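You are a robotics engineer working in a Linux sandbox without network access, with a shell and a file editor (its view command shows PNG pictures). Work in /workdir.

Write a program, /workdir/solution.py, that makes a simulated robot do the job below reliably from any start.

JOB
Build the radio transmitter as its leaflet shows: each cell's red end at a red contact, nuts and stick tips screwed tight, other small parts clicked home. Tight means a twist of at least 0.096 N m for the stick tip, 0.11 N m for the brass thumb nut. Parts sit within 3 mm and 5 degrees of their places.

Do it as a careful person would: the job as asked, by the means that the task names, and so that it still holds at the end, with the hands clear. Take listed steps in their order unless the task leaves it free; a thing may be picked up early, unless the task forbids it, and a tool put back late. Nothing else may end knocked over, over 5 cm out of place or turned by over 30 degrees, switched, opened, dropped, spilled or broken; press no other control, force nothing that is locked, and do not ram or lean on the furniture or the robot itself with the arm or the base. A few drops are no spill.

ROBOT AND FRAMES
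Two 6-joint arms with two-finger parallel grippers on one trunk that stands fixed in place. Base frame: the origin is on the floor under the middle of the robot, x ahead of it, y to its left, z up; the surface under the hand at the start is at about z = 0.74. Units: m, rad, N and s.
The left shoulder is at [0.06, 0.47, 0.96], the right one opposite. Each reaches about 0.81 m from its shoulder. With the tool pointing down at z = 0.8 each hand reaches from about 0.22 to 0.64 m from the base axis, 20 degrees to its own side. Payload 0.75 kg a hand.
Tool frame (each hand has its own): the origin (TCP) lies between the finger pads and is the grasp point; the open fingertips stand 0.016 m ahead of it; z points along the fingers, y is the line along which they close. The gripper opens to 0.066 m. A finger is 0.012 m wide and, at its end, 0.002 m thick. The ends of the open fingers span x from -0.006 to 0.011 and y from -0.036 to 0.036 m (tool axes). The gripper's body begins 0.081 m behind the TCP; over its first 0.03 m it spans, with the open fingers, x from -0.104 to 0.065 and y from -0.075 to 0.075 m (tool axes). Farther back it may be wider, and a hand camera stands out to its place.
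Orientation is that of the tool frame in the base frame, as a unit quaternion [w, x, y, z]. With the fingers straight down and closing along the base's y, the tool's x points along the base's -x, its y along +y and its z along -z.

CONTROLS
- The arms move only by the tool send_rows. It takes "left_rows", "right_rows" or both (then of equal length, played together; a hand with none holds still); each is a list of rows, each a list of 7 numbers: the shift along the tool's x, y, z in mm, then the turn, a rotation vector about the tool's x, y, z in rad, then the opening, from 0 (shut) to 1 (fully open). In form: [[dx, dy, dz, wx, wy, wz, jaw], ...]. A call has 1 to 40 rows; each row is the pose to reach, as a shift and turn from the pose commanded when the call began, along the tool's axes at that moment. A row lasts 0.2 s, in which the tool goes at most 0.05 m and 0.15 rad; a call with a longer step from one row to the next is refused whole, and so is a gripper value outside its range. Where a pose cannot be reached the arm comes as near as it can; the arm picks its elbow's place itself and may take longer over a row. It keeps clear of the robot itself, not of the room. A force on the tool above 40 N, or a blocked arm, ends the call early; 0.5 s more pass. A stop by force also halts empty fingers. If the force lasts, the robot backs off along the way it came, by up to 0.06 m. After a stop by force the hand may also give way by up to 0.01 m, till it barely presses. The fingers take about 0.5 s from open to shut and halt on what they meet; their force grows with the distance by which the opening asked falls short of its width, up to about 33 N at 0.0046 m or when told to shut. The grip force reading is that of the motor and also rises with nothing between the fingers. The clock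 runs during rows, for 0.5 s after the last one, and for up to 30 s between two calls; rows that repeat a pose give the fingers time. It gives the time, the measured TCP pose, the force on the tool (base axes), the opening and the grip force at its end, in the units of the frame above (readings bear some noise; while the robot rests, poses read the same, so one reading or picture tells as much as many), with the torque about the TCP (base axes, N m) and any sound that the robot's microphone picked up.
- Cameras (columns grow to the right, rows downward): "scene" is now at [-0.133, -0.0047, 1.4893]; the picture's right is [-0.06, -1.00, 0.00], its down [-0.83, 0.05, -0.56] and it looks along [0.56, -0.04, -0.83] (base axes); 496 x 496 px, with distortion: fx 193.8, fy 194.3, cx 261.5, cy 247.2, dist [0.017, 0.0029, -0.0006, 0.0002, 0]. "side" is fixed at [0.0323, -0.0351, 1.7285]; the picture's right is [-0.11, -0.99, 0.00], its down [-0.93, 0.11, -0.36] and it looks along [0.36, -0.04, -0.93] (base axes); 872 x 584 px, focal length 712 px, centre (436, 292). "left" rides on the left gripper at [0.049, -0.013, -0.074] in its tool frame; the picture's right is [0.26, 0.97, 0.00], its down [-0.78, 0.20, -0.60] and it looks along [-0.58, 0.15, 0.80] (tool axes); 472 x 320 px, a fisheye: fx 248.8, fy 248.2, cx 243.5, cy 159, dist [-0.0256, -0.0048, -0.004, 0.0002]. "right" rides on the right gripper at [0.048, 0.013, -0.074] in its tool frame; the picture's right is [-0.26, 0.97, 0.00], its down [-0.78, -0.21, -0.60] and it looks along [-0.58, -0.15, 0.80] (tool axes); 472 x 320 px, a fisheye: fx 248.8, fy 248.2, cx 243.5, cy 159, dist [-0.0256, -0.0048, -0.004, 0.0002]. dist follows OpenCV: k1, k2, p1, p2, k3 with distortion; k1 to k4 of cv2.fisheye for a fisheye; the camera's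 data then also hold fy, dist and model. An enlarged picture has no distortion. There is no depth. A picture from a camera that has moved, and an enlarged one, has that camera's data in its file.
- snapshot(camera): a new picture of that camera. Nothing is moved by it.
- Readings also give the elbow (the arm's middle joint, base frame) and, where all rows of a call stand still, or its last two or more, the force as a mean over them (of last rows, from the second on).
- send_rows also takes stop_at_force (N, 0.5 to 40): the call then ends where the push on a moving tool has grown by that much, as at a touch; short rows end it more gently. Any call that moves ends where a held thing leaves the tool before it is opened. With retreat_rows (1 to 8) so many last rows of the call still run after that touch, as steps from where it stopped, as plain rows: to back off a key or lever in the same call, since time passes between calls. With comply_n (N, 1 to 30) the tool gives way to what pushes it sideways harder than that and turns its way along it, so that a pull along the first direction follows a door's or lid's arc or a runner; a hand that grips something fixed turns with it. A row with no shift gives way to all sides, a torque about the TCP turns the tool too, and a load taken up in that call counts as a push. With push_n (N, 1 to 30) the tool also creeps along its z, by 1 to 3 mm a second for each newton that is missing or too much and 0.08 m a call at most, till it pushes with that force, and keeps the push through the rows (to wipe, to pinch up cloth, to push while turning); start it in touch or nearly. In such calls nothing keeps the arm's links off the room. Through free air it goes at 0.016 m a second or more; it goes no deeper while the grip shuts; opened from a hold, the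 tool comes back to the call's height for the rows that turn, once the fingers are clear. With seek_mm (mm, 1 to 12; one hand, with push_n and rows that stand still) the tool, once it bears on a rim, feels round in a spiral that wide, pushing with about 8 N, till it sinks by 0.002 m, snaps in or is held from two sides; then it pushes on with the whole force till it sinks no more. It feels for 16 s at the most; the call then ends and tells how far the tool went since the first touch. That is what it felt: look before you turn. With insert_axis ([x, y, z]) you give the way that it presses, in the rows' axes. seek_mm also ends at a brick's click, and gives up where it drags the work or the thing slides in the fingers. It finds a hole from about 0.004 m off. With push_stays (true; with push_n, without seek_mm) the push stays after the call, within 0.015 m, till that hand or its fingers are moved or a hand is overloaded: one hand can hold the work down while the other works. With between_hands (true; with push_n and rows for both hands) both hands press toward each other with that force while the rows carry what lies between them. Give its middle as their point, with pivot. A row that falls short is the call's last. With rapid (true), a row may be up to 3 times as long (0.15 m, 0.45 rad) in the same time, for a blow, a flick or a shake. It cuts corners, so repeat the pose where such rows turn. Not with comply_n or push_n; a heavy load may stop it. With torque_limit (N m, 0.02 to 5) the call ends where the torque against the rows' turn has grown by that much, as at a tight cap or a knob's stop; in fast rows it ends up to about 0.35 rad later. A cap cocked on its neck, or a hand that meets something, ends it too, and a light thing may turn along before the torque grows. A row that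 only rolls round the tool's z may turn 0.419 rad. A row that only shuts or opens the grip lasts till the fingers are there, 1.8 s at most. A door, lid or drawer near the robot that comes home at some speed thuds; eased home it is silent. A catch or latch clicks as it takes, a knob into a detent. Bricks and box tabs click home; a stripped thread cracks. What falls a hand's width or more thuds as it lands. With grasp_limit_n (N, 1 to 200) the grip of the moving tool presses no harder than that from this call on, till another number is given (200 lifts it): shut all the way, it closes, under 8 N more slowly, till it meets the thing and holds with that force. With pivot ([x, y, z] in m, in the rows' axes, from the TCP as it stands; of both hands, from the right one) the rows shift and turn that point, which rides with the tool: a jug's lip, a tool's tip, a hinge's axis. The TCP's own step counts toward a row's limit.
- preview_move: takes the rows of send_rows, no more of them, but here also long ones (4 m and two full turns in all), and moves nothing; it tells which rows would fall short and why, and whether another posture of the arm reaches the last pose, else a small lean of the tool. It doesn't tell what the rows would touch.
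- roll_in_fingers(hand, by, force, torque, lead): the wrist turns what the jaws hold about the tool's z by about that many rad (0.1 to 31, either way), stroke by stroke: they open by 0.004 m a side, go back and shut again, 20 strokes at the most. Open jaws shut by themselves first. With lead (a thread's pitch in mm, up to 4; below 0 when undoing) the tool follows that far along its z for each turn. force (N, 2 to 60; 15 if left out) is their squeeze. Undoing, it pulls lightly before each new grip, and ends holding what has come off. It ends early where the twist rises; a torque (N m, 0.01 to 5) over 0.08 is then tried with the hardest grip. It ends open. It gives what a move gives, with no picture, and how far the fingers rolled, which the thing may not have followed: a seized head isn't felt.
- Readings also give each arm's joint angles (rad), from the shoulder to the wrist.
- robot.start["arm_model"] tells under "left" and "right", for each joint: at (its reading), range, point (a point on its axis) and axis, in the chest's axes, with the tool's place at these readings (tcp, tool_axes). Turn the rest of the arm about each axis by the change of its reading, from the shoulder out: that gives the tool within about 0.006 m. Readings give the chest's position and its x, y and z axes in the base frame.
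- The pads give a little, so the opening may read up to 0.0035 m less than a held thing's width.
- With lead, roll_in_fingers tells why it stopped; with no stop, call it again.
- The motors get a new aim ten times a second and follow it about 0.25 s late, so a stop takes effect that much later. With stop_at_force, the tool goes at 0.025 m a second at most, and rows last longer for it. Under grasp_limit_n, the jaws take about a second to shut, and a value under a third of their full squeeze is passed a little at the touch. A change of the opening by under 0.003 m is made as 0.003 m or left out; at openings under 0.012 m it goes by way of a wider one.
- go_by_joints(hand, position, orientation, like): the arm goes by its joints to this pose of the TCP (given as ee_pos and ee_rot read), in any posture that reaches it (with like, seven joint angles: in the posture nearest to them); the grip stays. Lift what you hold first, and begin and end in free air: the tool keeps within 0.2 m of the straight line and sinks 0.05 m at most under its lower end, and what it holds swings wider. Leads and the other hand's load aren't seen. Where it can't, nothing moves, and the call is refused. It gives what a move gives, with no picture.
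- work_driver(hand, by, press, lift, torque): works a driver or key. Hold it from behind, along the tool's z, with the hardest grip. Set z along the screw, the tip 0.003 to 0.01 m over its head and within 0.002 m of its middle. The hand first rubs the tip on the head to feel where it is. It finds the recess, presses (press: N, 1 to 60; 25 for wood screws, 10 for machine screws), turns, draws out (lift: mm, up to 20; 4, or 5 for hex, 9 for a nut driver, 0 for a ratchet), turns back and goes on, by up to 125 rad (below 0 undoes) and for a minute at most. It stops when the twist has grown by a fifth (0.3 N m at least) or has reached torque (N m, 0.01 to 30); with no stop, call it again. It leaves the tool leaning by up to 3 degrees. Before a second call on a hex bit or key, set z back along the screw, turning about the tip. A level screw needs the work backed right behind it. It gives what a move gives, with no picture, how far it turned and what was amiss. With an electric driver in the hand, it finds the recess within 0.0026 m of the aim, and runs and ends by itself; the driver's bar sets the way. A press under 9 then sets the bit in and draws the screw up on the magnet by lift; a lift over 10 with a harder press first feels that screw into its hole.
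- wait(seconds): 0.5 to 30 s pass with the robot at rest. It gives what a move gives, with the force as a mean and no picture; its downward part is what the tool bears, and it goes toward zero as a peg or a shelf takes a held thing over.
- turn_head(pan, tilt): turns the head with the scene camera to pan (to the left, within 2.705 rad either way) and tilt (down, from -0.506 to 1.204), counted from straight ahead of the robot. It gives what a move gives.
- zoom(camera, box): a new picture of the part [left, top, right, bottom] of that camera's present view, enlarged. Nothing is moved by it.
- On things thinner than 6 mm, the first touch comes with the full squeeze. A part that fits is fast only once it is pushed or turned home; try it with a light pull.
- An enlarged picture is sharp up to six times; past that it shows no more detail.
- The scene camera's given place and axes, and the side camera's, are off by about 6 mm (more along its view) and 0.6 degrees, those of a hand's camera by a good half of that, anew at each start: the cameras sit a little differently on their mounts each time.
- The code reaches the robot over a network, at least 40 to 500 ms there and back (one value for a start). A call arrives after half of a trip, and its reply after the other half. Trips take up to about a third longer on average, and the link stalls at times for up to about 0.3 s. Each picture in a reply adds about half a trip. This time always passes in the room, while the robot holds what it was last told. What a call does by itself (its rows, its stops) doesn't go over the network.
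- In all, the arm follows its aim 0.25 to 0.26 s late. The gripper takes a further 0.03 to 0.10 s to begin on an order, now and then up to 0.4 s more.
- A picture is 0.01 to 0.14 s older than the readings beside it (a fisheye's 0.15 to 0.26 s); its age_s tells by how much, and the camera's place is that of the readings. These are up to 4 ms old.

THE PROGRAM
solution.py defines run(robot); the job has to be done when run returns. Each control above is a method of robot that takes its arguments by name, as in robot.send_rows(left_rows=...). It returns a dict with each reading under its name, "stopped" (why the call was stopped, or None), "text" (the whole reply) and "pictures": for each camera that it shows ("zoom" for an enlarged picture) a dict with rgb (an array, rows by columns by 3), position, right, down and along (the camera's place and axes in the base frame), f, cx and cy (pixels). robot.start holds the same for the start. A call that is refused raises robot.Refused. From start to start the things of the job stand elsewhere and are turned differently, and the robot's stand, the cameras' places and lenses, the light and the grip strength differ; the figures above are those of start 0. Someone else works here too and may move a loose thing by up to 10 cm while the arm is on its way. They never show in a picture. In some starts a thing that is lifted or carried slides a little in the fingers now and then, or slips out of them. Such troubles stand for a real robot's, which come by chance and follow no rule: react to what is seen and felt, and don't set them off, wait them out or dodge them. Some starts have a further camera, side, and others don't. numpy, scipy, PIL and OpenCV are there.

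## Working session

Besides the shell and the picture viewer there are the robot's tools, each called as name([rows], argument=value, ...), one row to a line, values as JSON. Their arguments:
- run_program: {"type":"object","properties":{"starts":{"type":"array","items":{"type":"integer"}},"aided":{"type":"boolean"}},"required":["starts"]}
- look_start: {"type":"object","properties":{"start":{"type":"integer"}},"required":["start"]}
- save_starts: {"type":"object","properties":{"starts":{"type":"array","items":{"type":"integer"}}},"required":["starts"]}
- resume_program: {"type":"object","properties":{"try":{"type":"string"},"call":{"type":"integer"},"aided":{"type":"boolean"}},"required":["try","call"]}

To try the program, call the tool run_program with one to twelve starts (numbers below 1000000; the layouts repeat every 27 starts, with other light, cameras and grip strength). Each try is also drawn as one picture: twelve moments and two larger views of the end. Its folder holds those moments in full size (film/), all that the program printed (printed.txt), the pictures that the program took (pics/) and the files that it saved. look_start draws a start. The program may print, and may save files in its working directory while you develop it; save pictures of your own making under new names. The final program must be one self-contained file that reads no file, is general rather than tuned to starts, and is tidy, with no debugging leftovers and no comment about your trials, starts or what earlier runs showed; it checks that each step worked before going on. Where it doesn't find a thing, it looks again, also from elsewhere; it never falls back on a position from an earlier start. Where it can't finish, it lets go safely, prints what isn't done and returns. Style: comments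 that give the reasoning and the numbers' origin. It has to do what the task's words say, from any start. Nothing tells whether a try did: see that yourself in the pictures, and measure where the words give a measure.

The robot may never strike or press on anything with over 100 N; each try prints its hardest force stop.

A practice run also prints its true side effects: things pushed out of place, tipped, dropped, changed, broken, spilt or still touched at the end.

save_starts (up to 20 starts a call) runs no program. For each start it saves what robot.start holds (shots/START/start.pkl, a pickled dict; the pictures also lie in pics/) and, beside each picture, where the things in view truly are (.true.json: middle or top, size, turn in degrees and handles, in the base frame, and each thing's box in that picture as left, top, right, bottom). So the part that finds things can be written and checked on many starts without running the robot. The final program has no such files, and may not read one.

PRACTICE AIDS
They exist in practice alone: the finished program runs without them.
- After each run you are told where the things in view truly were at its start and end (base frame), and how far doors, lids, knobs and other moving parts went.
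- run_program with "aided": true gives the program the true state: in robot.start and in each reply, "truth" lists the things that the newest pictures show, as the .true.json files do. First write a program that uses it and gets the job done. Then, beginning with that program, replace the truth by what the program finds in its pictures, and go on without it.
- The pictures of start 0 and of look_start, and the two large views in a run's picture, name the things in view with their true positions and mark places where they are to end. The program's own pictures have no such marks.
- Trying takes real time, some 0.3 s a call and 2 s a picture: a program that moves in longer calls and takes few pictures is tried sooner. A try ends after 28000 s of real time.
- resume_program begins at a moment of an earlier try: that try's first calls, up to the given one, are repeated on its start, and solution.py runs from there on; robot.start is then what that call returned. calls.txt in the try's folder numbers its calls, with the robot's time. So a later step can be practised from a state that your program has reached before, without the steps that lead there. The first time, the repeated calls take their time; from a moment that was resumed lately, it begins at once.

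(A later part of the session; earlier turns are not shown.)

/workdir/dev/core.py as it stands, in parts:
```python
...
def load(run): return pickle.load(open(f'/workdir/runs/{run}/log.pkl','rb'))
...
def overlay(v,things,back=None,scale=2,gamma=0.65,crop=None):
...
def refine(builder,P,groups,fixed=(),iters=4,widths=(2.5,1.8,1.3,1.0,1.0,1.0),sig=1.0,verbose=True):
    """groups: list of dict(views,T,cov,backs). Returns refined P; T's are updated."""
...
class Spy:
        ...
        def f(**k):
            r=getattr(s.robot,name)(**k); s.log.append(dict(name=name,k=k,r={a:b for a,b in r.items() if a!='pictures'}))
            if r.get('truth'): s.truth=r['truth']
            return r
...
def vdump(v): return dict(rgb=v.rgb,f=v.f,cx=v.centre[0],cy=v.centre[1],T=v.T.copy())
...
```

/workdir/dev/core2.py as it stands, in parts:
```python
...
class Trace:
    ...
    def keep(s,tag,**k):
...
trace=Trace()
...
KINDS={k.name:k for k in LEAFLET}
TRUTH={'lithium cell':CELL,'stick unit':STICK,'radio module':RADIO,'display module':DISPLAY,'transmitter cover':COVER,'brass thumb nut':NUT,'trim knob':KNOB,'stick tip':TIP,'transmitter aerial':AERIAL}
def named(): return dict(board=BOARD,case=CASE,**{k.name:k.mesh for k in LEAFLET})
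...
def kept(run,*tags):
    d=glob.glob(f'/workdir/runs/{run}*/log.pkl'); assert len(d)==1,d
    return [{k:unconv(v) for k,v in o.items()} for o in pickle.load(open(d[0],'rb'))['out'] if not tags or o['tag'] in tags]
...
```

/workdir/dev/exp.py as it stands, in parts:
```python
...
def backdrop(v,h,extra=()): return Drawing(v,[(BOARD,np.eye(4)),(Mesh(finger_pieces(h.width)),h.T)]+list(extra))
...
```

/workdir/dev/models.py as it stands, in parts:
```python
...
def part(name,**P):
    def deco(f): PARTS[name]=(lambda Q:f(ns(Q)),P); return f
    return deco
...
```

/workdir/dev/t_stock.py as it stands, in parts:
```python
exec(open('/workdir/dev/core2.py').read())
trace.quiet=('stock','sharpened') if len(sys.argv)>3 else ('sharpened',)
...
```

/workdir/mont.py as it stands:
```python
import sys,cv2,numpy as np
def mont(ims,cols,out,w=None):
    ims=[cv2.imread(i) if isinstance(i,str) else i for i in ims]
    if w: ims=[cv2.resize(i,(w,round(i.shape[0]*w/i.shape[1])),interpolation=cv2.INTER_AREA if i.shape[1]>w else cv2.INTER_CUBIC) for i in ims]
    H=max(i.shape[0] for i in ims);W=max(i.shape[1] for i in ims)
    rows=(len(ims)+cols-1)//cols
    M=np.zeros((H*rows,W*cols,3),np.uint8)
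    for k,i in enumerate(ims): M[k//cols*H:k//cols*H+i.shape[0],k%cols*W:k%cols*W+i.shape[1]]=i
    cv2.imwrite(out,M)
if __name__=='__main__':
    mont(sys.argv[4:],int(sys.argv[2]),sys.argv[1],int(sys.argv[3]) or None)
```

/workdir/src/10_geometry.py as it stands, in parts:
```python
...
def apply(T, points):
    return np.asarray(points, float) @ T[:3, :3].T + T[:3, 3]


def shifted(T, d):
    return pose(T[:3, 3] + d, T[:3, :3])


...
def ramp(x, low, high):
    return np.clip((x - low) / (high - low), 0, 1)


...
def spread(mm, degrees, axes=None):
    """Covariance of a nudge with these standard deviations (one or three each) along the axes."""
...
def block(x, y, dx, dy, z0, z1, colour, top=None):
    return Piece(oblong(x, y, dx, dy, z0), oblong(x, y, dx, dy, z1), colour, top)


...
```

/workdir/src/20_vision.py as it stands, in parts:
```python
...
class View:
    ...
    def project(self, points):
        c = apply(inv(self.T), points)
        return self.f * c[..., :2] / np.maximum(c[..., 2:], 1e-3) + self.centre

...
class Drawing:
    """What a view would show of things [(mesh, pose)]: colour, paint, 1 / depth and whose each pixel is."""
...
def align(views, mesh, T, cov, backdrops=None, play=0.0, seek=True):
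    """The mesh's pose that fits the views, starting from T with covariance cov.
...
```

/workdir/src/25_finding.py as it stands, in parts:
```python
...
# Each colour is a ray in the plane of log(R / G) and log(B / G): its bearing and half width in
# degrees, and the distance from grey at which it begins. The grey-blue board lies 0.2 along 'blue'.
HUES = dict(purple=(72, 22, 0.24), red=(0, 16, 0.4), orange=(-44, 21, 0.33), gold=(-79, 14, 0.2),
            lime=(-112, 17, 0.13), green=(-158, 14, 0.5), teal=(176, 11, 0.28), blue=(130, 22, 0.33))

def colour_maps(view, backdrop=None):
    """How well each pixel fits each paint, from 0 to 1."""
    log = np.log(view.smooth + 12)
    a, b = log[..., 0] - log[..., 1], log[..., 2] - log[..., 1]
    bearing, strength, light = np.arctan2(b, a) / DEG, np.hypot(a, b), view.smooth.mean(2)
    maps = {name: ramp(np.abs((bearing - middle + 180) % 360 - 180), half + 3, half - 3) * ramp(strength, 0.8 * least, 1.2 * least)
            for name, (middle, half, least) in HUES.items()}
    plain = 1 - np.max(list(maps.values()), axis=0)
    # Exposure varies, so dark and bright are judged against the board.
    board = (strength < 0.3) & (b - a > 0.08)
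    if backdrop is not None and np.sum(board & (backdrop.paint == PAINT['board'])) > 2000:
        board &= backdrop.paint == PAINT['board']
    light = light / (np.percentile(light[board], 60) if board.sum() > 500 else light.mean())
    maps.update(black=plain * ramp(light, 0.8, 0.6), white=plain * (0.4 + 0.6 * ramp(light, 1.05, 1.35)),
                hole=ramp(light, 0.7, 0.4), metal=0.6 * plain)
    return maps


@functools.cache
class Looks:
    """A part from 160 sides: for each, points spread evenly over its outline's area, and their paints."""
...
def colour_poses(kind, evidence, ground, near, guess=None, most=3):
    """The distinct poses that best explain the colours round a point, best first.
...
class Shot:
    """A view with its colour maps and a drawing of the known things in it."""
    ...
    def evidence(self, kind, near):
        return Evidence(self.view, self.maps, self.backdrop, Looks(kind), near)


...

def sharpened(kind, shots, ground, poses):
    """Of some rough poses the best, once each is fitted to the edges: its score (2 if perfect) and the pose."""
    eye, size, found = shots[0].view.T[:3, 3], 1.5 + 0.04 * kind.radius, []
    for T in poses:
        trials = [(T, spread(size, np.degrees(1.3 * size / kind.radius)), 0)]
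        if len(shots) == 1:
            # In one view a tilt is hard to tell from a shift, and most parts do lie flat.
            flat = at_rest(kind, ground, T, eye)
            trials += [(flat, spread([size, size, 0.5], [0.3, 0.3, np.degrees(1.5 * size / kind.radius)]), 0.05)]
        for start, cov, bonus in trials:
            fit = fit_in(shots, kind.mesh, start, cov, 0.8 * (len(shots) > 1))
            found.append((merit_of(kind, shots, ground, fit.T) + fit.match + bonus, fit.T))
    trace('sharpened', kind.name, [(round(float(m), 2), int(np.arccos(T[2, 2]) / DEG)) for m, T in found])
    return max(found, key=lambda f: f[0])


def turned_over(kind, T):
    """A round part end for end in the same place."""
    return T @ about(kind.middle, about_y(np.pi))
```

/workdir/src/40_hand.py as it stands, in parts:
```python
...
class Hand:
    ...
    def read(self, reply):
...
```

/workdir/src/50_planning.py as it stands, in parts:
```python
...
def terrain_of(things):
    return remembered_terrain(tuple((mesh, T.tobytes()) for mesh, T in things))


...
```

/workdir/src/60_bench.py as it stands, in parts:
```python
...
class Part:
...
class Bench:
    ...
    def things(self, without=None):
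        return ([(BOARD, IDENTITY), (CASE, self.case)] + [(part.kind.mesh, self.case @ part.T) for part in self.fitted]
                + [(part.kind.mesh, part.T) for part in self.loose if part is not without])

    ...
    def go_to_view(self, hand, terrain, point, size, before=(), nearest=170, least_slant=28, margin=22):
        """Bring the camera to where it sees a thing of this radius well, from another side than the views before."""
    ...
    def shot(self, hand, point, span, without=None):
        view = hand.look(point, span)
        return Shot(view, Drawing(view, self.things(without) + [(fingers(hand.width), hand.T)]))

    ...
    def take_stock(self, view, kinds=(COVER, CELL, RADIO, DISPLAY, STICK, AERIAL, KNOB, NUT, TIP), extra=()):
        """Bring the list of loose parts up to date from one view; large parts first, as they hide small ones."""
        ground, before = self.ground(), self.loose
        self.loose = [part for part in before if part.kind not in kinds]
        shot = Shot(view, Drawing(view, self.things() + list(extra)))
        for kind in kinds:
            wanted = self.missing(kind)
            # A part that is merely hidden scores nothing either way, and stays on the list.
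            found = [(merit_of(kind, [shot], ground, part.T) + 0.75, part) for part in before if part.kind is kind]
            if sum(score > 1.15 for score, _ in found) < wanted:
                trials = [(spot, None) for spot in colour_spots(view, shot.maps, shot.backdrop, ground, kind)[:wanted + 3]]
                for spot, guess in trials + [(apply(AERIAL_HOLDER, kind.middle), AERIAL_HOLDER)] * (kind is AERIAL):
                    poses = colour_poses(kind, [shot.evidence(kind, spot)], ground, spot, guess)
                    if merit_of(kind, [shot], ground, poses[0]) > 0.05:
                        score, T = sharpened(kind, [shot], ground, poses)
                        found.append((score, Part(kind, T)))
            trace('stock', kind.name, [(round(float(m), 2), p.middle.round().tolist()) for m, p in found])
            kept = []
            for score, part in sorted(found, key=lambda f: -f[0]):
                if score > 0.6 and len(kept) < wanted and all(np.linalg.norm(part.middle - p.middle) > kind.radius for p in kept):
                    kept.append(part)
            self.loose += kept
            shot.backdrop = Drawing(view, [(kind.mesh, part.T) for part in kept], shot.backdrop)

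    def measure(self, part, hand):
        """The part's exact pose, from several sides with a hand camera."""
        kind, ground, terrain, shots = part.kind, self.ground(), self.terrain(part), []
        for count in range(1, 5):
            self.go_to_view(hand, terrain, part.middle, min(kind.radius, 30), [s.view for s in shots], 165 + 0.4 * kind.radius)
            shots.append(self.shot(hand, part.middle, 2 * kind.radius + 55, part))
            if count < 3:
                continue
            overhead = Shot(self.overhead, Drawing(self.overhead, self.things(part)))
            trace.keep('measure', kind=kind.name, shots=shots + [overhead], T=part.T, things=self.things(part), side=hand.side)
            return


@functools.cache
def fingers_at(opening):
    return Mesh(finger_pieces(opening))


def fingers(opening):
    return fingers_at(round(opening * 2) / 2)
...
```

```bash
cd /workdir && python - <<'E'
s=open('src/25_finding.py').read()
old=s[s.index('def colour_maps('):s.index("    maps.update(black")]
new='''def colour_maps(view, backdrop):
    """How well each pixel fits each paint, from 0 to 1."""
    log = np.log(view.smooth + 12)
    a, b, light = log[..., 0] - log[..., 1], log[..., 2] - log[..., 1], view.smooth.mean(2)
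    # Exposure and colour cast vary, so both are judged against the board where enough of it shows.
    board = (backdrop.paint == PAINT['board']) & (np.hypot(a + 0.11, b - 0.09) < 0.2)
    if board.sum() > 2000:
        a, b, light = a - np.median(a[board]) - 0.11, b - np.median(b[board]) + 0.09, light / np.percentile(light[board], 60)
    else:
        light = light / 115
    bearing, strength = np.arctan2(b, a) / DEG, np.hypot(a, b)
    maps = {name: ramp(np.abs((bearing - middle + 180) % 360 - 180), half + 3, half - 3) * ramp(strength, 0.8 * least, 1.2 * least)
            for name, (middle, half, least) in HUES.items()}
    plain = 1 - np.max(list(maps.values()), axis=0)
'''
s=s.replace(old,new).replace("lies 0.2 along 'blue'","lies at (-0.11, 0.09)")
open('src/25_finding.py','w').write(s)
s=open('src/60_bench.py').read()
s=s.replace('''                        found.append((score, Part(kind, T)))
''','''                        # From the head, an aerial in its holder has the outline of one that lies behind it.
                        found.append((score + 0.4 * (guess is not None and score > 0.6), Part(kind, T)))
''')
old=s[s.index('    def measure('):s.index('@functools.cache\ndef fingers_at')]
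new='''    def measure(self, part, hand):
        """Sets the part's exact pose from two to four sides with a hand camera; False if it is not there."""
        kind, ground, terrain, shots = part.kind, self.ground(), self.terrain(part), []
        for count in range(1, 5):
            self.go_to_view(hand, terrain, part.middle, min(kind.radius, 30), [s.view for s in shots], 165 + 0.4 * kind.radius)
            shots.append(self.shot(hand, part.middle, 2 * kind.radius + 55, part))
            if count > 1:
                score, T = pose_from(kind, shots, ground, part.T)
                trace.keep('measure', kind=kind.name, shots=shots, T=part.T, found=T, things=self.things(part), side=hand.side)
                trace('measure', kind.name, count, score, apply(T, kind.middle), T[:3, 2])
                if score > (1.45, 1.15, 0.95)[count - 2]:
                    part.T = T
                    return True
                if score < 0.6:
                    break
        return False


'''
s=s.replace(old,new)
open('src/60_bench.py','w').write(s)
s=open('src/25_finding.py').read()
s+='''

def pose_from(kind, shots, ground, guess):
    """The score and the pose of a part that several views show within about a centimetre of a guess."""
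    near = apply(guess, kind.middle)
    poses = [guess]
    if kind is not COVER:
        poses += colour_poses(kind, [shot.evidence(kind, near) for shot in shots], ground, near)
    score, T = sharpened(kind, shots, ground, poses)
    if kind in (NUT, KNOB, TIP):
        return max((score, T), sharpened(kind, shots, ground, [turned_over(kind, T)]), key=lambda f: f[0])
    return score, T
'''
open('src/25_finding.py','w').write(s)
E
cat > dev/t_measure.py <<'E'
exec(open('/workdir/dev/core2.py').read())
trace.quiet=('stock','sharpened')
names=sys.argv[2].split(','); ims=[]
for run in sys.argv[3:]:
    for k in kept(run,'measure'):
        kind=KINDS[k['kind']]
        if names!=['all'] and not any(n in kind.name for n in names): continue
        c=[(np.linalg.norm(np.array(t['centre'])*1000-k['o']-apply(k['T'],kind.middle)),i) for i,t in enumerate(k['truth']) if TRUTH.get(t['name']) is kind]
        if not c or min(c)[0]>14: continue
        t=k['truth'][min(c)[1]]
        shots=[Shot(v,Drawing(v,k['things'])) for v in k['shots'][:2]]; t0=time.time()
        score,T=pose_from(kind,shots,terrain_of(k['things'][:2]),k['T'])
        d=apply(T,kind.middle)-(np.array(t['centre'])*1000-k['o'])
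        print(len(ims),run[9:],kind.name,'%.2f'%score,d.round(1),'tilt %d/%d'%(np.arccos(T[2,2])/DEG,t['tilt']),'%.1fs'%(time.time()-t0))
        ims.append(np.hstack([cv2.resize(overlay(s.view,[(kind.mesh,T)],s.backdrop,scale=1)[n:-n,n:-n],(190,190),interpolation=cv2.INTER_AREA) for s in shots for n in [int(s.view.size[0]*(0.25 if kind.radius<16 else 0.1))]]))
        cv2.putText(ims[-1],str(len(ims)-1),(3,14),0,0.5,(255,255,0),2)
mont(ims,4,sys.argv[1])
E
(python dev/t_measure.py /tmp/m.png nut,knob 028_start{81,83,84,93,98,102,106,107} > /tmp/a.txt 2>&1 &  python dev/t_measure.py /tmp/m2.png tip,aerial,display 028_start{81,83,84,93,98,102,106,107} > /tmp/b.txt 2>&1; wait); cat /tmp/a.txt /tmp/b.txt
```

```text
0 81 thumb nut 1.19 [ 0.6 -0.7  1.3] tilt 0/0 2.7s
1 81 thumb nut 1.76 [ 0.4 -0.7 -0.1] tilt 1/0 1.4s
2 81 trim knob 1.46 [ 0.2 -0.1 -0.4] tilt 0/0 2.0s
3 81 trim knob 1.38 [ 0.3  0.  -1.1] tilt 0/0 1.3s
4 83 thumb nut 1.21 [-0.  -0.2  0.2] tilt 19/20 2.2s
5 83 trim knob 1.39 [ 1.1  0.4 -0.9] tilt 0/0 1.4s
6 83 trim knob 1.34 [ 0.3 -0.1 -0.8] tilt 0/0 1.0s
7 84 thumb nut 1.76 [0.7 0.3 0.2] tilt 1/0 1.6s
8 84 thumb nut 0.84 [ 0.8 -0.1  0.6] tilt 1/0 1.9s
9 84 trim knob 1.34 [ 0.3  0.4 -0.8] tilt 0/0 1.5s
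10 84 trim knob 1.33 [ 0.4 -0.5  0.2] tilt 0/0 1.7s
11 93 thumb nut 1.78 [0.3 0.1 0.4] tilt 0/0 1.6s
12 93 thumb nut 1.58 [0.2 0.1 0.6] tilt 0/0 1.8s
13 93 trim knob 1.10 [ 0.3 -0.1 -0.7] tilt 0/0 1.7s
14 93 trim knob 1.26 [ 0.5  0.9 -0.8] tilt 0/0 1.3s
15 98 thumb nut 0.98 [0.6 0.1 1. ] tilt 0/0 1.8s
16 98 thumb nut 1.70 [0.4 0.7 0.3] tilt 1/0 0.6s
17 98 trim knob 1.40 [ 0.3 -0.2 -0.4] tilt 0/0 0.7s
18 98 trim knob 1.37 [-0.2  1.4 -1.6] tilt 0/0 0.6s
19 102 trim knob 1.31 [ 0.4 -0.2 -1. ] tilt 0/0 0.5s
20 102 thumb nut 1.38 [ 1.2  0.2 -2.6] tilt 1/180 0.6s
21 102 thumb nut 1.77 [0.7 1.  0.8] tilt 0/0 0.8s
22 102 trim knob 1.26 [ 0.8  0.5 -0.1] tilt 0/0 0.8s
23 106 trim knob 1.37 [ 0.3  0.5 -0.7] tilt 0/0 0.8s
24 106 thumb nut 0.43 [ 0.2  0.6 -0.6] tilt 1/0 0.9s
25 106 thumb nut 1.46 [1.4 0.1 1.6] tilt 89/90 1.0s
26 107 trim knob 1.33 [ 0.4 -0.1 -0.1] tilt 89/90 1.0s
0 81 stick tip 1.73 [ 0.2 -0.5  0.2] tilt 0/0 2.0s
1 81 stick tip 1.64 [ 0.2 -0.4  0.8] tilt 90/90 1.6s
2 81 display 0.64 [-1.1  0.8  1.9] tilt 33/48 1.5s
3 83 stick tip 1.70 [ 0.5 -0.6  0.3] tilt 0/0 1.2s
4 83 stick tip 1.53 [-0.  -0.6  0.7] tilt 90/90 1.2s
5 83 display 1.21 [ 0.3 -0.6  0.5] tilt 0/0 1.4s
6 84 stick tip 1.61 [ 0.5 -0.8  1.2] tilt 90/90 1.6s
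7 84 stick tip 1.59 [-0.2 -0.1  1.1] tilt 90/90 1.5s
8 84 display 1.28 [0.4 0.2 0. ] tilt 0/0 1.3s
9 93 stick tip 1.62 [ 0.3 -0.1  0.1] tilt 0/0 1.3s
10 93 stick tip 1.48 [ 0.2 -0.2  0.5] tilt 65/66 1.4s
11 93 display 1.08 [-0.5 -0.9  0.6] tilt 0/0 1.1s
12 98 stick tip 1.57 [ 0.2 -0.5  1.1] tilt 89/90 1.4s
13 102 stick tip 1.67 [ 0.5 -0.3 -0.5] tilt 0/0 1.2s
14 102 stick tip 1.65 [-0.1 -0.3  0.7] tilt 90/90 1.7s
15 102 display 1.40 [ 0.2 -0.3  0.4] tilt 0/0 1.8s
16 106 display 1.21 [-0.1  0.2  2.2] tilt 0/0 1.6s
17 106 stick tip 1.58 [0.5 0.2 0.6] tilt 0/0 1.3s
```

View /tmp/m.png

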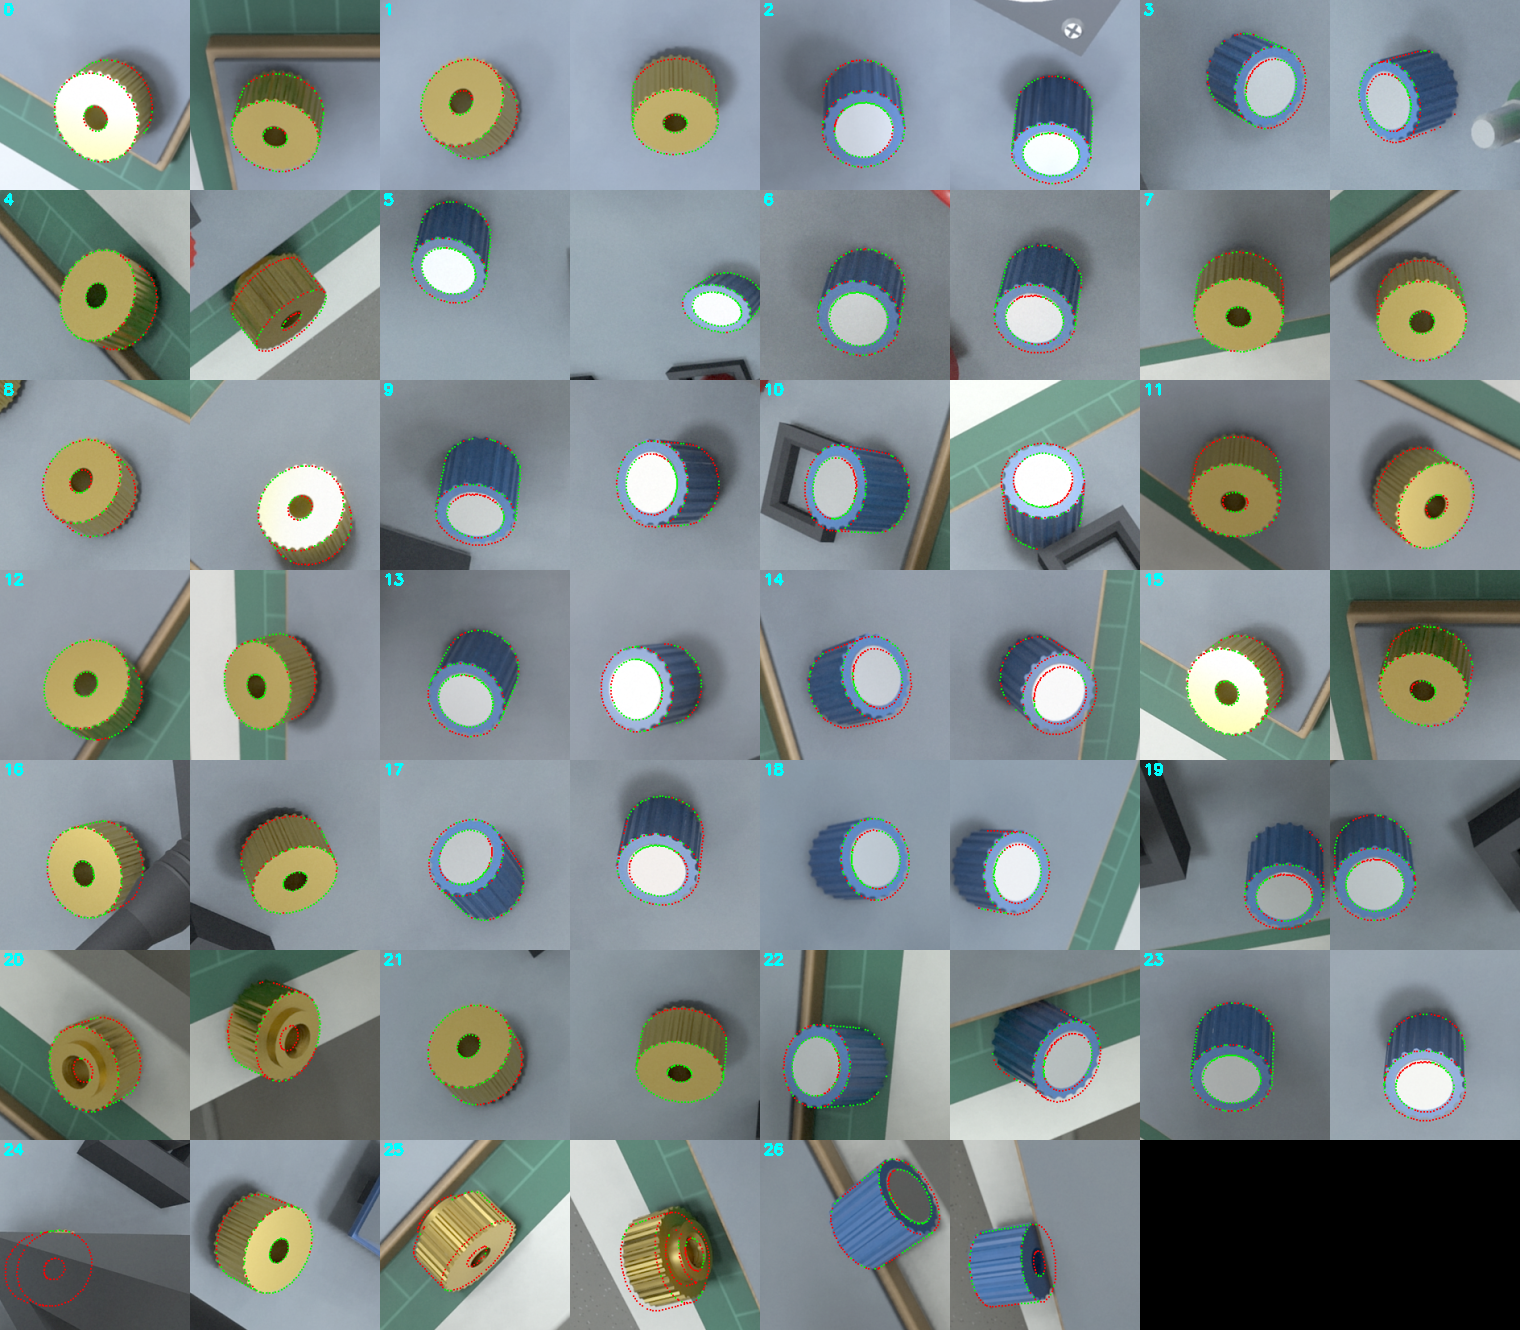

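View /tmp/m2.png

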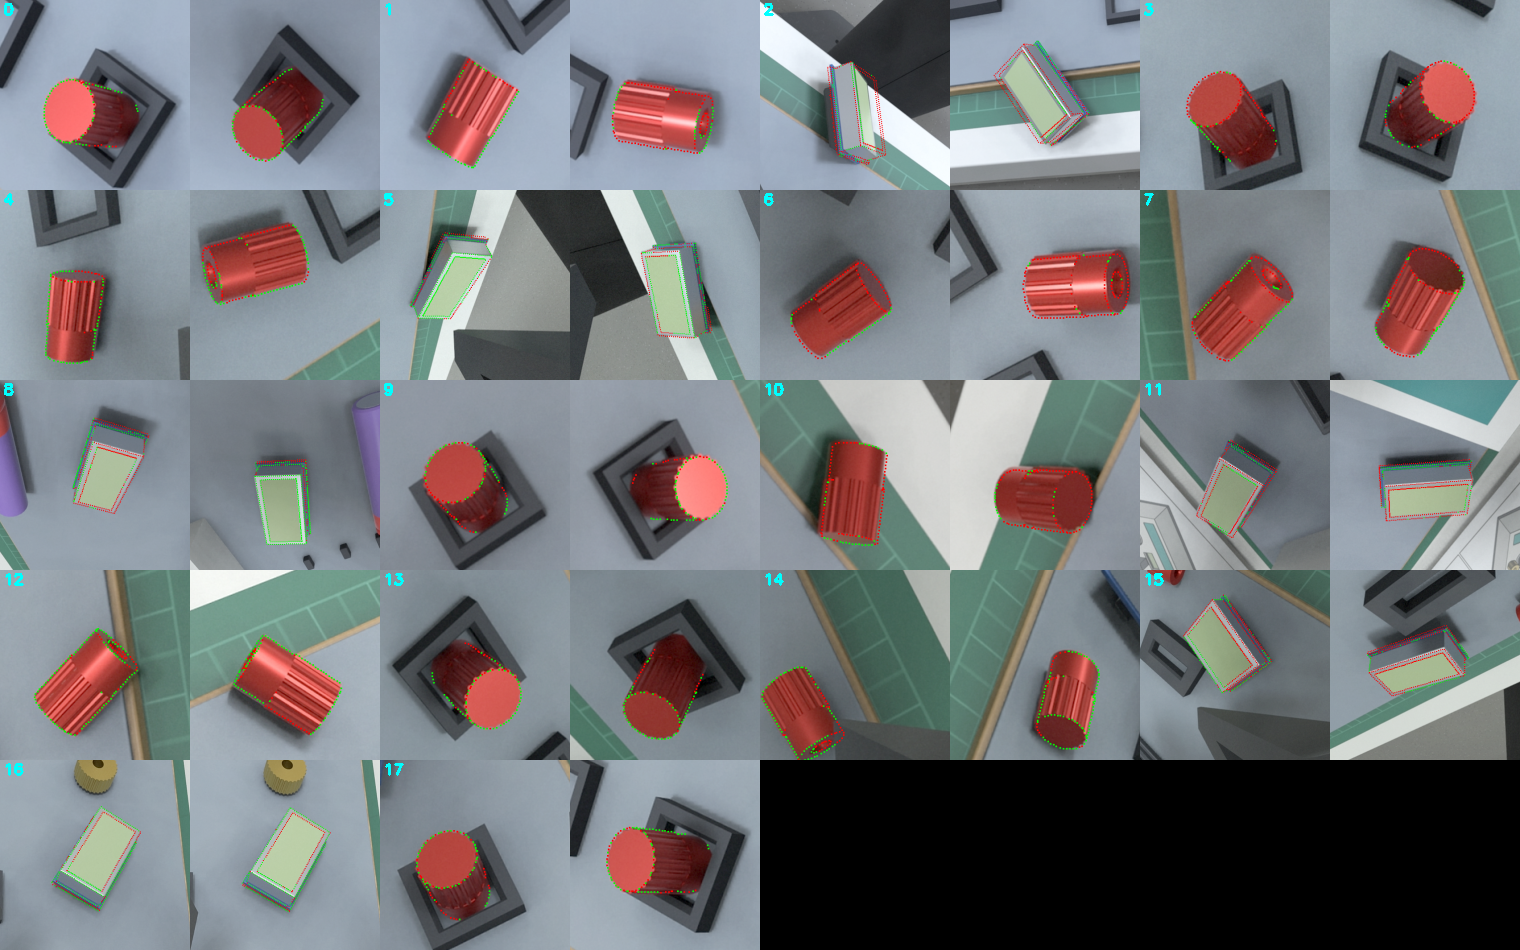

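```bash
cd /workdir && cat > /tmp/close.py <<'E'
exec(open('/workdir/dev/core2.py').read())
trace.quiet=('stock','sharpened')
D=[]
for run in '81 83 84 93 98 102 106 107'.split():
    for k in kept('028_start'+run,'measure'):
        kind=KINDS[k['kind']]
        c=[(np.linalg.norm(np.array(t['centre'])*1000-k['o']-apply(k['T'],kind.middle)),i) for i,t in enumerate(k['truth']) if TRUTH.get(t['name']) is kind]
        if not c or min(c)[0]>14: continue
        t=k['truth'][min(c)[1]]
        shots=[Shot(v,Drawing(v,k['things'])) for v in k['shots'][:3]]
        score,T=pose_from(kind,shots,terrain_of(k['things'][:2]),k['T'])
        D.append(dict(run=run,kind=kind.name,T=T,score=score,t=t,o=k['o'],views=[vdump(s.view) for s in shots],things=[(([n for n,m in named().items() if m is a]or[None])[0],b) for a,b in k['things']]))
pickle.dump(D,open('/workdir/dev/parts.pkl','wb'))
for i,d in enumerate(D): print(i,d['run'],d['kind'][-6:],'%.2f'%d['score'],'%d/%d'%(np.arccos(d['T'][2,2])/DEG,d['t']['tilt']),end=' | ')
print({d['kind']:d['t']['size'] for d in D if d['t']['tilt']==0})
E
python /tmp/close.py
```

```text
0 81 mb nut 1.43 0/0 | 1 81 mb nut 1.77 0/0 | 2 81 ck tip 1.70 0/0 | 3 81 k unit 1.43 0/0 | 4 81 m knob 1.44 0/0 | 5 81 ck tip 1.62 90/90 | 6 81 isplay 0.50 36/48 | 7 81 module 1.25 90/90 | 8 81 m knob 1.40 0/0 | 9 81 cell 1.50 89/0 | 10 83 k unit 1.26 0/0 | 11 83 mb nut 1.23 20/20 | 12 83 m knob 1.17 0/0 | 13 83 ck tip 1.58 0/0 | 14 83 module 1.20 90/90 | 15 83 ck tip 1.47 90/90 | 16 83 isplay 1.22 0/0 | 17 83 m knob 1.41 0/0 | 18 84 module 0.50 0/0 | 19 84 mb nut 1.76 0/0 | 20 84 mb nut 1.22 0/0 | 21 84 k unit 1.58 0/0 | 22 84 m knob 1.38 0/0 | 23 84 ck tip 1.66 90/90 | 24 84 k unit 1.59 0/0 | 25 84 m knob 1.40 0/0 | 26 84 ck tip 1.63 90/90 | 27 84 isplay 1.15 0/0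 | 28 93 mb nut 1.80 0/0 | 29 93 k unit 1.48 0/0 | 30 93 mb nut 1.61 0/0 | 31 93 m knob 1.19 0/0 | 32 93 ck tip 1.62 0/0 | 33 93 k unit 1.50 0/0 | 34 93 ck tip 1.43 65/66 | 35 93 module 1.57 90/90 | 36 93 isplay 1.02 0/0 | 37 93 m knob 1.32 0/0 | 38 93 cell 1.48 90/0 | 39 98 mb nut 1.30 0/0 | 40 98 mb nut 1.71 0/0 | 41 98 m knob 1.40 0/0 | 42 98 module 1.57 89/90 | 43 98 k unit 1.57 0/0 | 44 98 ck tip 1.63 90/90 | 45 98 m knob 1.30 0/0 | 46 98 cell 1.62 89/158 | 47 102 m knob 1.31 0/0 | 48 102 k unit 1.42 0/0 | 49 102 mb nut 1.39 179/180 | 50 102 mb nut 1.74 0/0 | 51 102 k unit 1.47 0/0 | 52 102 ck tip 1.65 0/0 | 53 102 m knob 1.17 0/0 | 54 102 ck tip 1.54 91/90 | 55 102 isplay 1.42 0/0 | 56 102 module 1.14 90/90 | 57 102 cell 1.33 103/14 | 58 106 m knob 1.45 0/0 | 59 106 isplay 1.27 0/0 | 60 106 mb nut 0.87 0/0 | 61 106 k unit 1.22 0/0 | 62 106 mb nut 1.31 89/90 | 63 106 ck tip 1.11 0/0 | 64 107 k unit 1.43 14/15 | 65 107 m knob 1.26 89/90 | {'thumb nut': [0.02, 0.02, 0.013], 'stick tip': [0.013, 0.013, 0.02], 'stick unit': [0.046, 0.046, 0.057], 'trim knob': [0.018, 0.018, 0.015], 'cell': [0.065, 0.018, 0.018], 'display': [0.042, 0.024, 0.019], 'radio module': [0.036, 0.024, 0.043]}
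```

```bash
cd /workdir && cat > /tmp/close2.py <<'E'
exec(open('/workdir/dev/core2.py').read())
D=pickle.load(open('/workdir/dev/parts.pkl','rb')); ims=[]
for i in map(int,sys.argv[1:]):
    d=D[i]; kind=KINDS[d['kind']]
    for v in map(vload,d['views']):
        c=v.project(apply(d['T'],kind.middle)).astype(int); r=int(kind.radius*1.15*v.f/np.linalg.norm(v.T[:3,3]-d['T'][:3,3]))
        im=np.pad(v.rgb,((300,300),(300,300),(0,0)))[c[1]+300-r:c[1]+300+r,c[0]+300-r:c[0]+300+r,::-1]
        ims.append(cv2.resize((255*(im/255.)**0.7).astype(np.uint8),(260,260),interpolation=cv2.INTER_CUBIC))
mont(ims,6,'/tmp/m.png')
E
python /tmp/close2.py 49 62 65 5 6 55 18 56
```

```text
Traceback (most recent call last):
  File "/tmp/close2.py", line 8, in <module>
    ims.append(cv2.resize((255*(im/255.)**0.7).astype(np.uint8),(260,260),interpolation=cv2.INTER_CUBIC))
               ~~~~~~~~~~^^^^^^^^^^^^^^^^^^^^^^^^^^^^^^^^^^^^^^^^^^^^^^^^^^^^^^^^^^^^^^^^^^^^^^^^^^^^^^^
cv2.error: OpenCV(4.12.0) /io/opencv/modules/imgproc/src/resize.cpp:4208: error: (-215:Assertion failed) !ssize.empty() in function 'resize'
```

View /tmp/m.png

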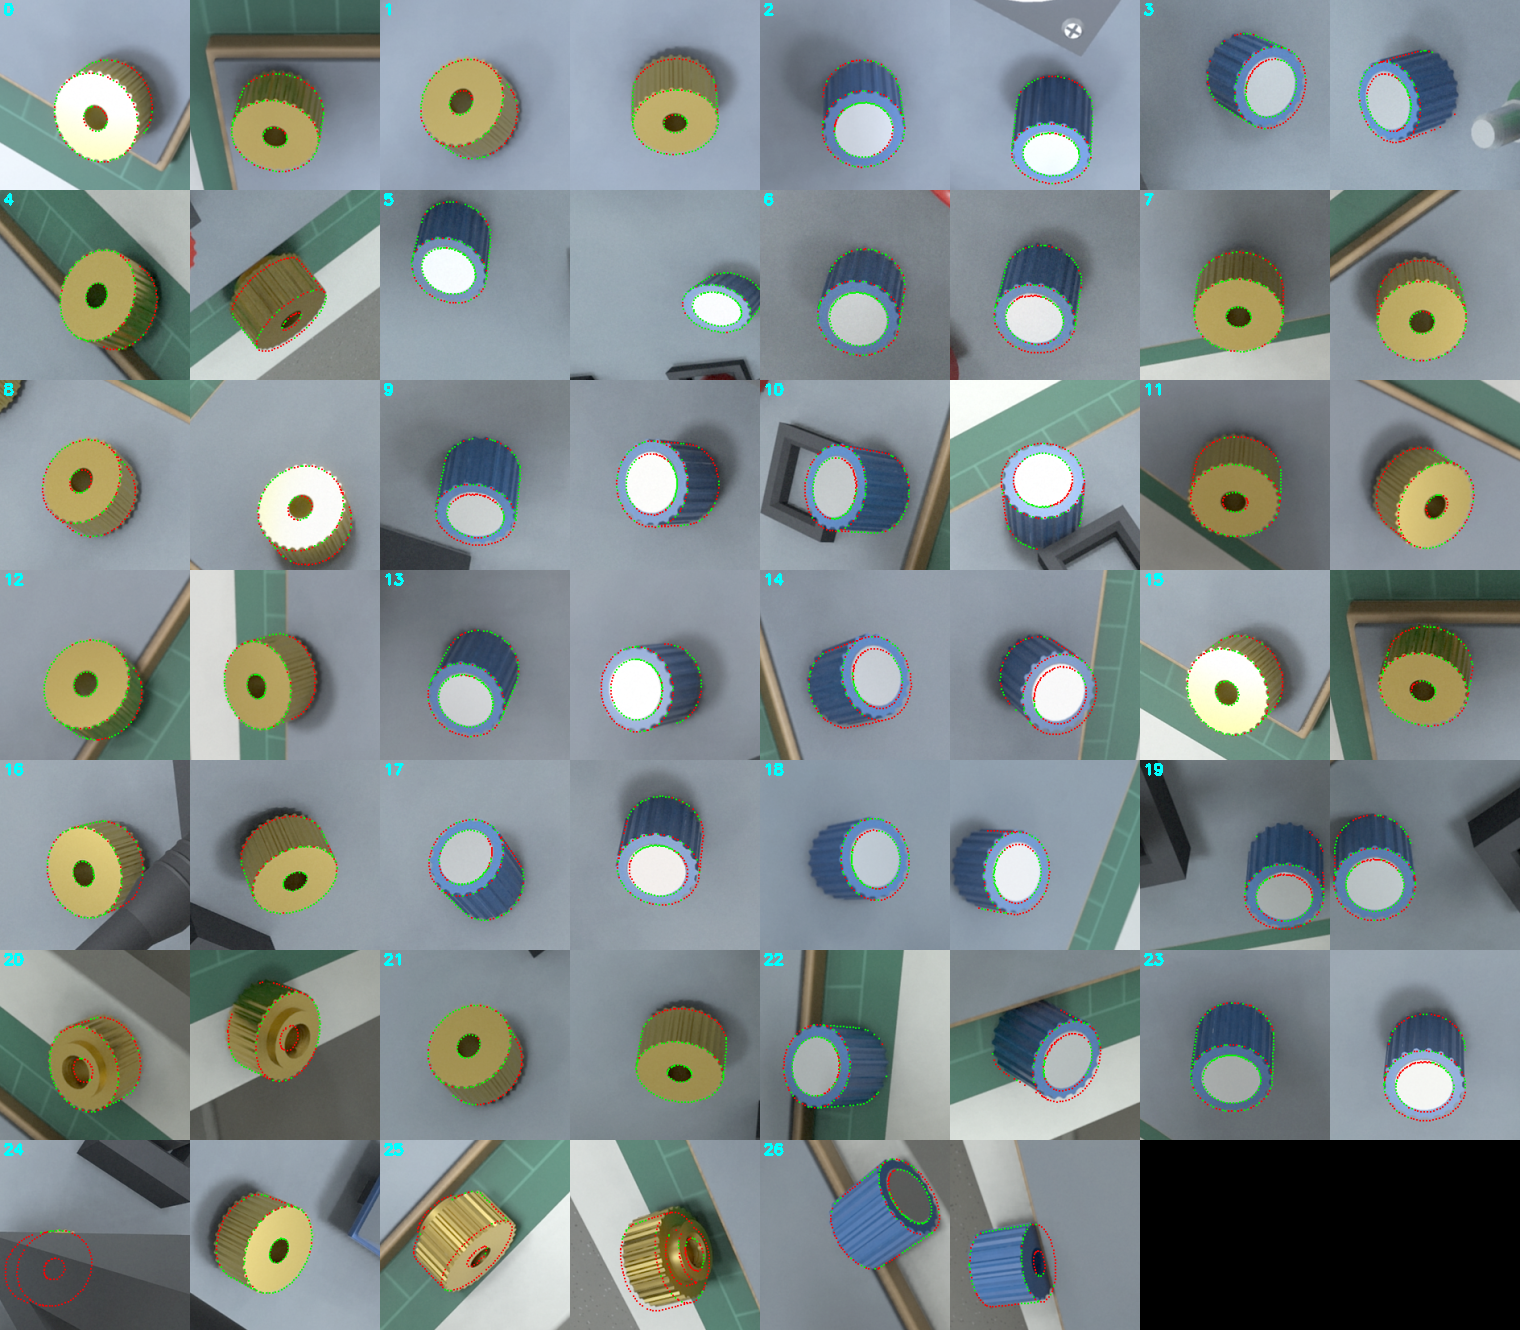

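```bash
cd /workdir && sed -i 's/^        ims.append(cv2.resize/        if im.size: ims.append(cv2.resize/' /tmp/close2.py && python /tmp/close2.py 49 62 65 5 6 55 && echo ok
```

```text
ok
```

View /tmp/m.png

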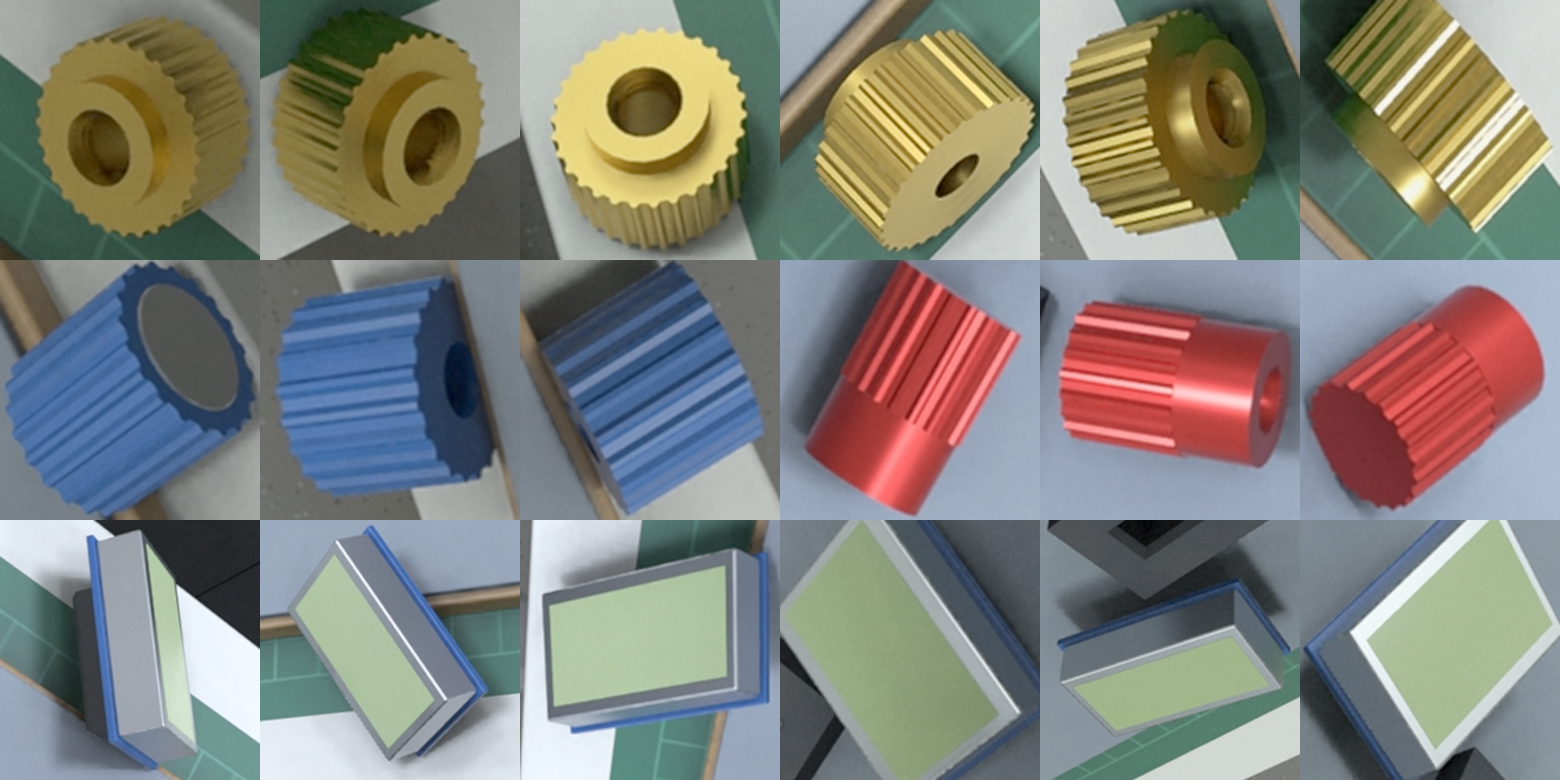

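```bash
cd /workdir && cat > /tmp/ref.py <<'E'
exec(open('/workdir/dev/core2.py').read())
D=pickle.load(open('/workdir/dev/parts.pkl','rb'))
def groups(name,least):
    G=[]
    for d in D:
        if d['kind']!=name or d['score']<least: continue
        kind=KINDS[name]; V=[]; K=[]
        for v in map(vload,d['views']):
            b=Drawing(v,[(named()[n],T) for n,T in d['things'] if n]); f=align([v],kind.mesh,d['T'],spread(0.8,0.01),[b])
            if f.match<0.45: continue
            # move the camera instead
            v.T=shifted(v.T,d['T'][:3,3]-f.T[:3,3]); G.append(dict(views=[v],T=d['T'],cov=spread(0.7,0.7),backs=[b]))
    print(name,len(G)); return G
refine(lambda P:[rod(P['rc'],0,P['hc'],'gold'),rod(P['r'],P['hc'],13,'gold'),rod(P['rb'],13,13.05,'bore',sides=12),rod(P['ru'],-0.05,0,'bore',sides=12)],dict(rc=6,hc=3,r=9.85,rb=2.6,ru=3.5),groups('thumb nut',1.2),iters=6,verbose=False)
refine(lambda P:[rod(P['r'],0,P['h'],'blue',r1=P['r1']),rod(P['rd'],P['h'],P['h']+0.3,'metal')],dict(r=8.9,r1=8.7,h=14.4,rd=6.3),groups('trim knob',1.2),iters=6,verbose=False)
refine(lambda P:[rod(P['r0'],0,8,'red'),rod(P['r1'],8,P['h'],'red')],dict(r0=6.3,r1=6.6,h=20),groups('stick tip',1.2),iters=6,verbose=False)
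refine(lambda P:[block(0,0,6,30,0,7,'black'),block(0,0,24,42,P['z0'],P['z1'],'blue'),block(0,0,P['a'],P['b'],P['z1'],19,'metal',top='white'),block(0,0,P['c'],P['d'],19,19.05,'lime')],dict(z0=7,z1=8.6,a=21.8,b=39.8,c=17.6,d=35.6),groups('display',1.0),iters=6,verbose=False)
E
python /tmp/ref.py
```

```text
thumb nut 35
rc=6.49, hc=2.98, r=9.91, rb=2.85, ru=3.90
trim knob 33
r=9.03, r1=8.89, h=14.82, rd=6.43
stick tip 33
r0=6.36, r1=6.69, h=20.02
display 14
z0=7.21(0.1), z1=8.43, a=21.48, b=39.39, c=17.05, d=35.94
```

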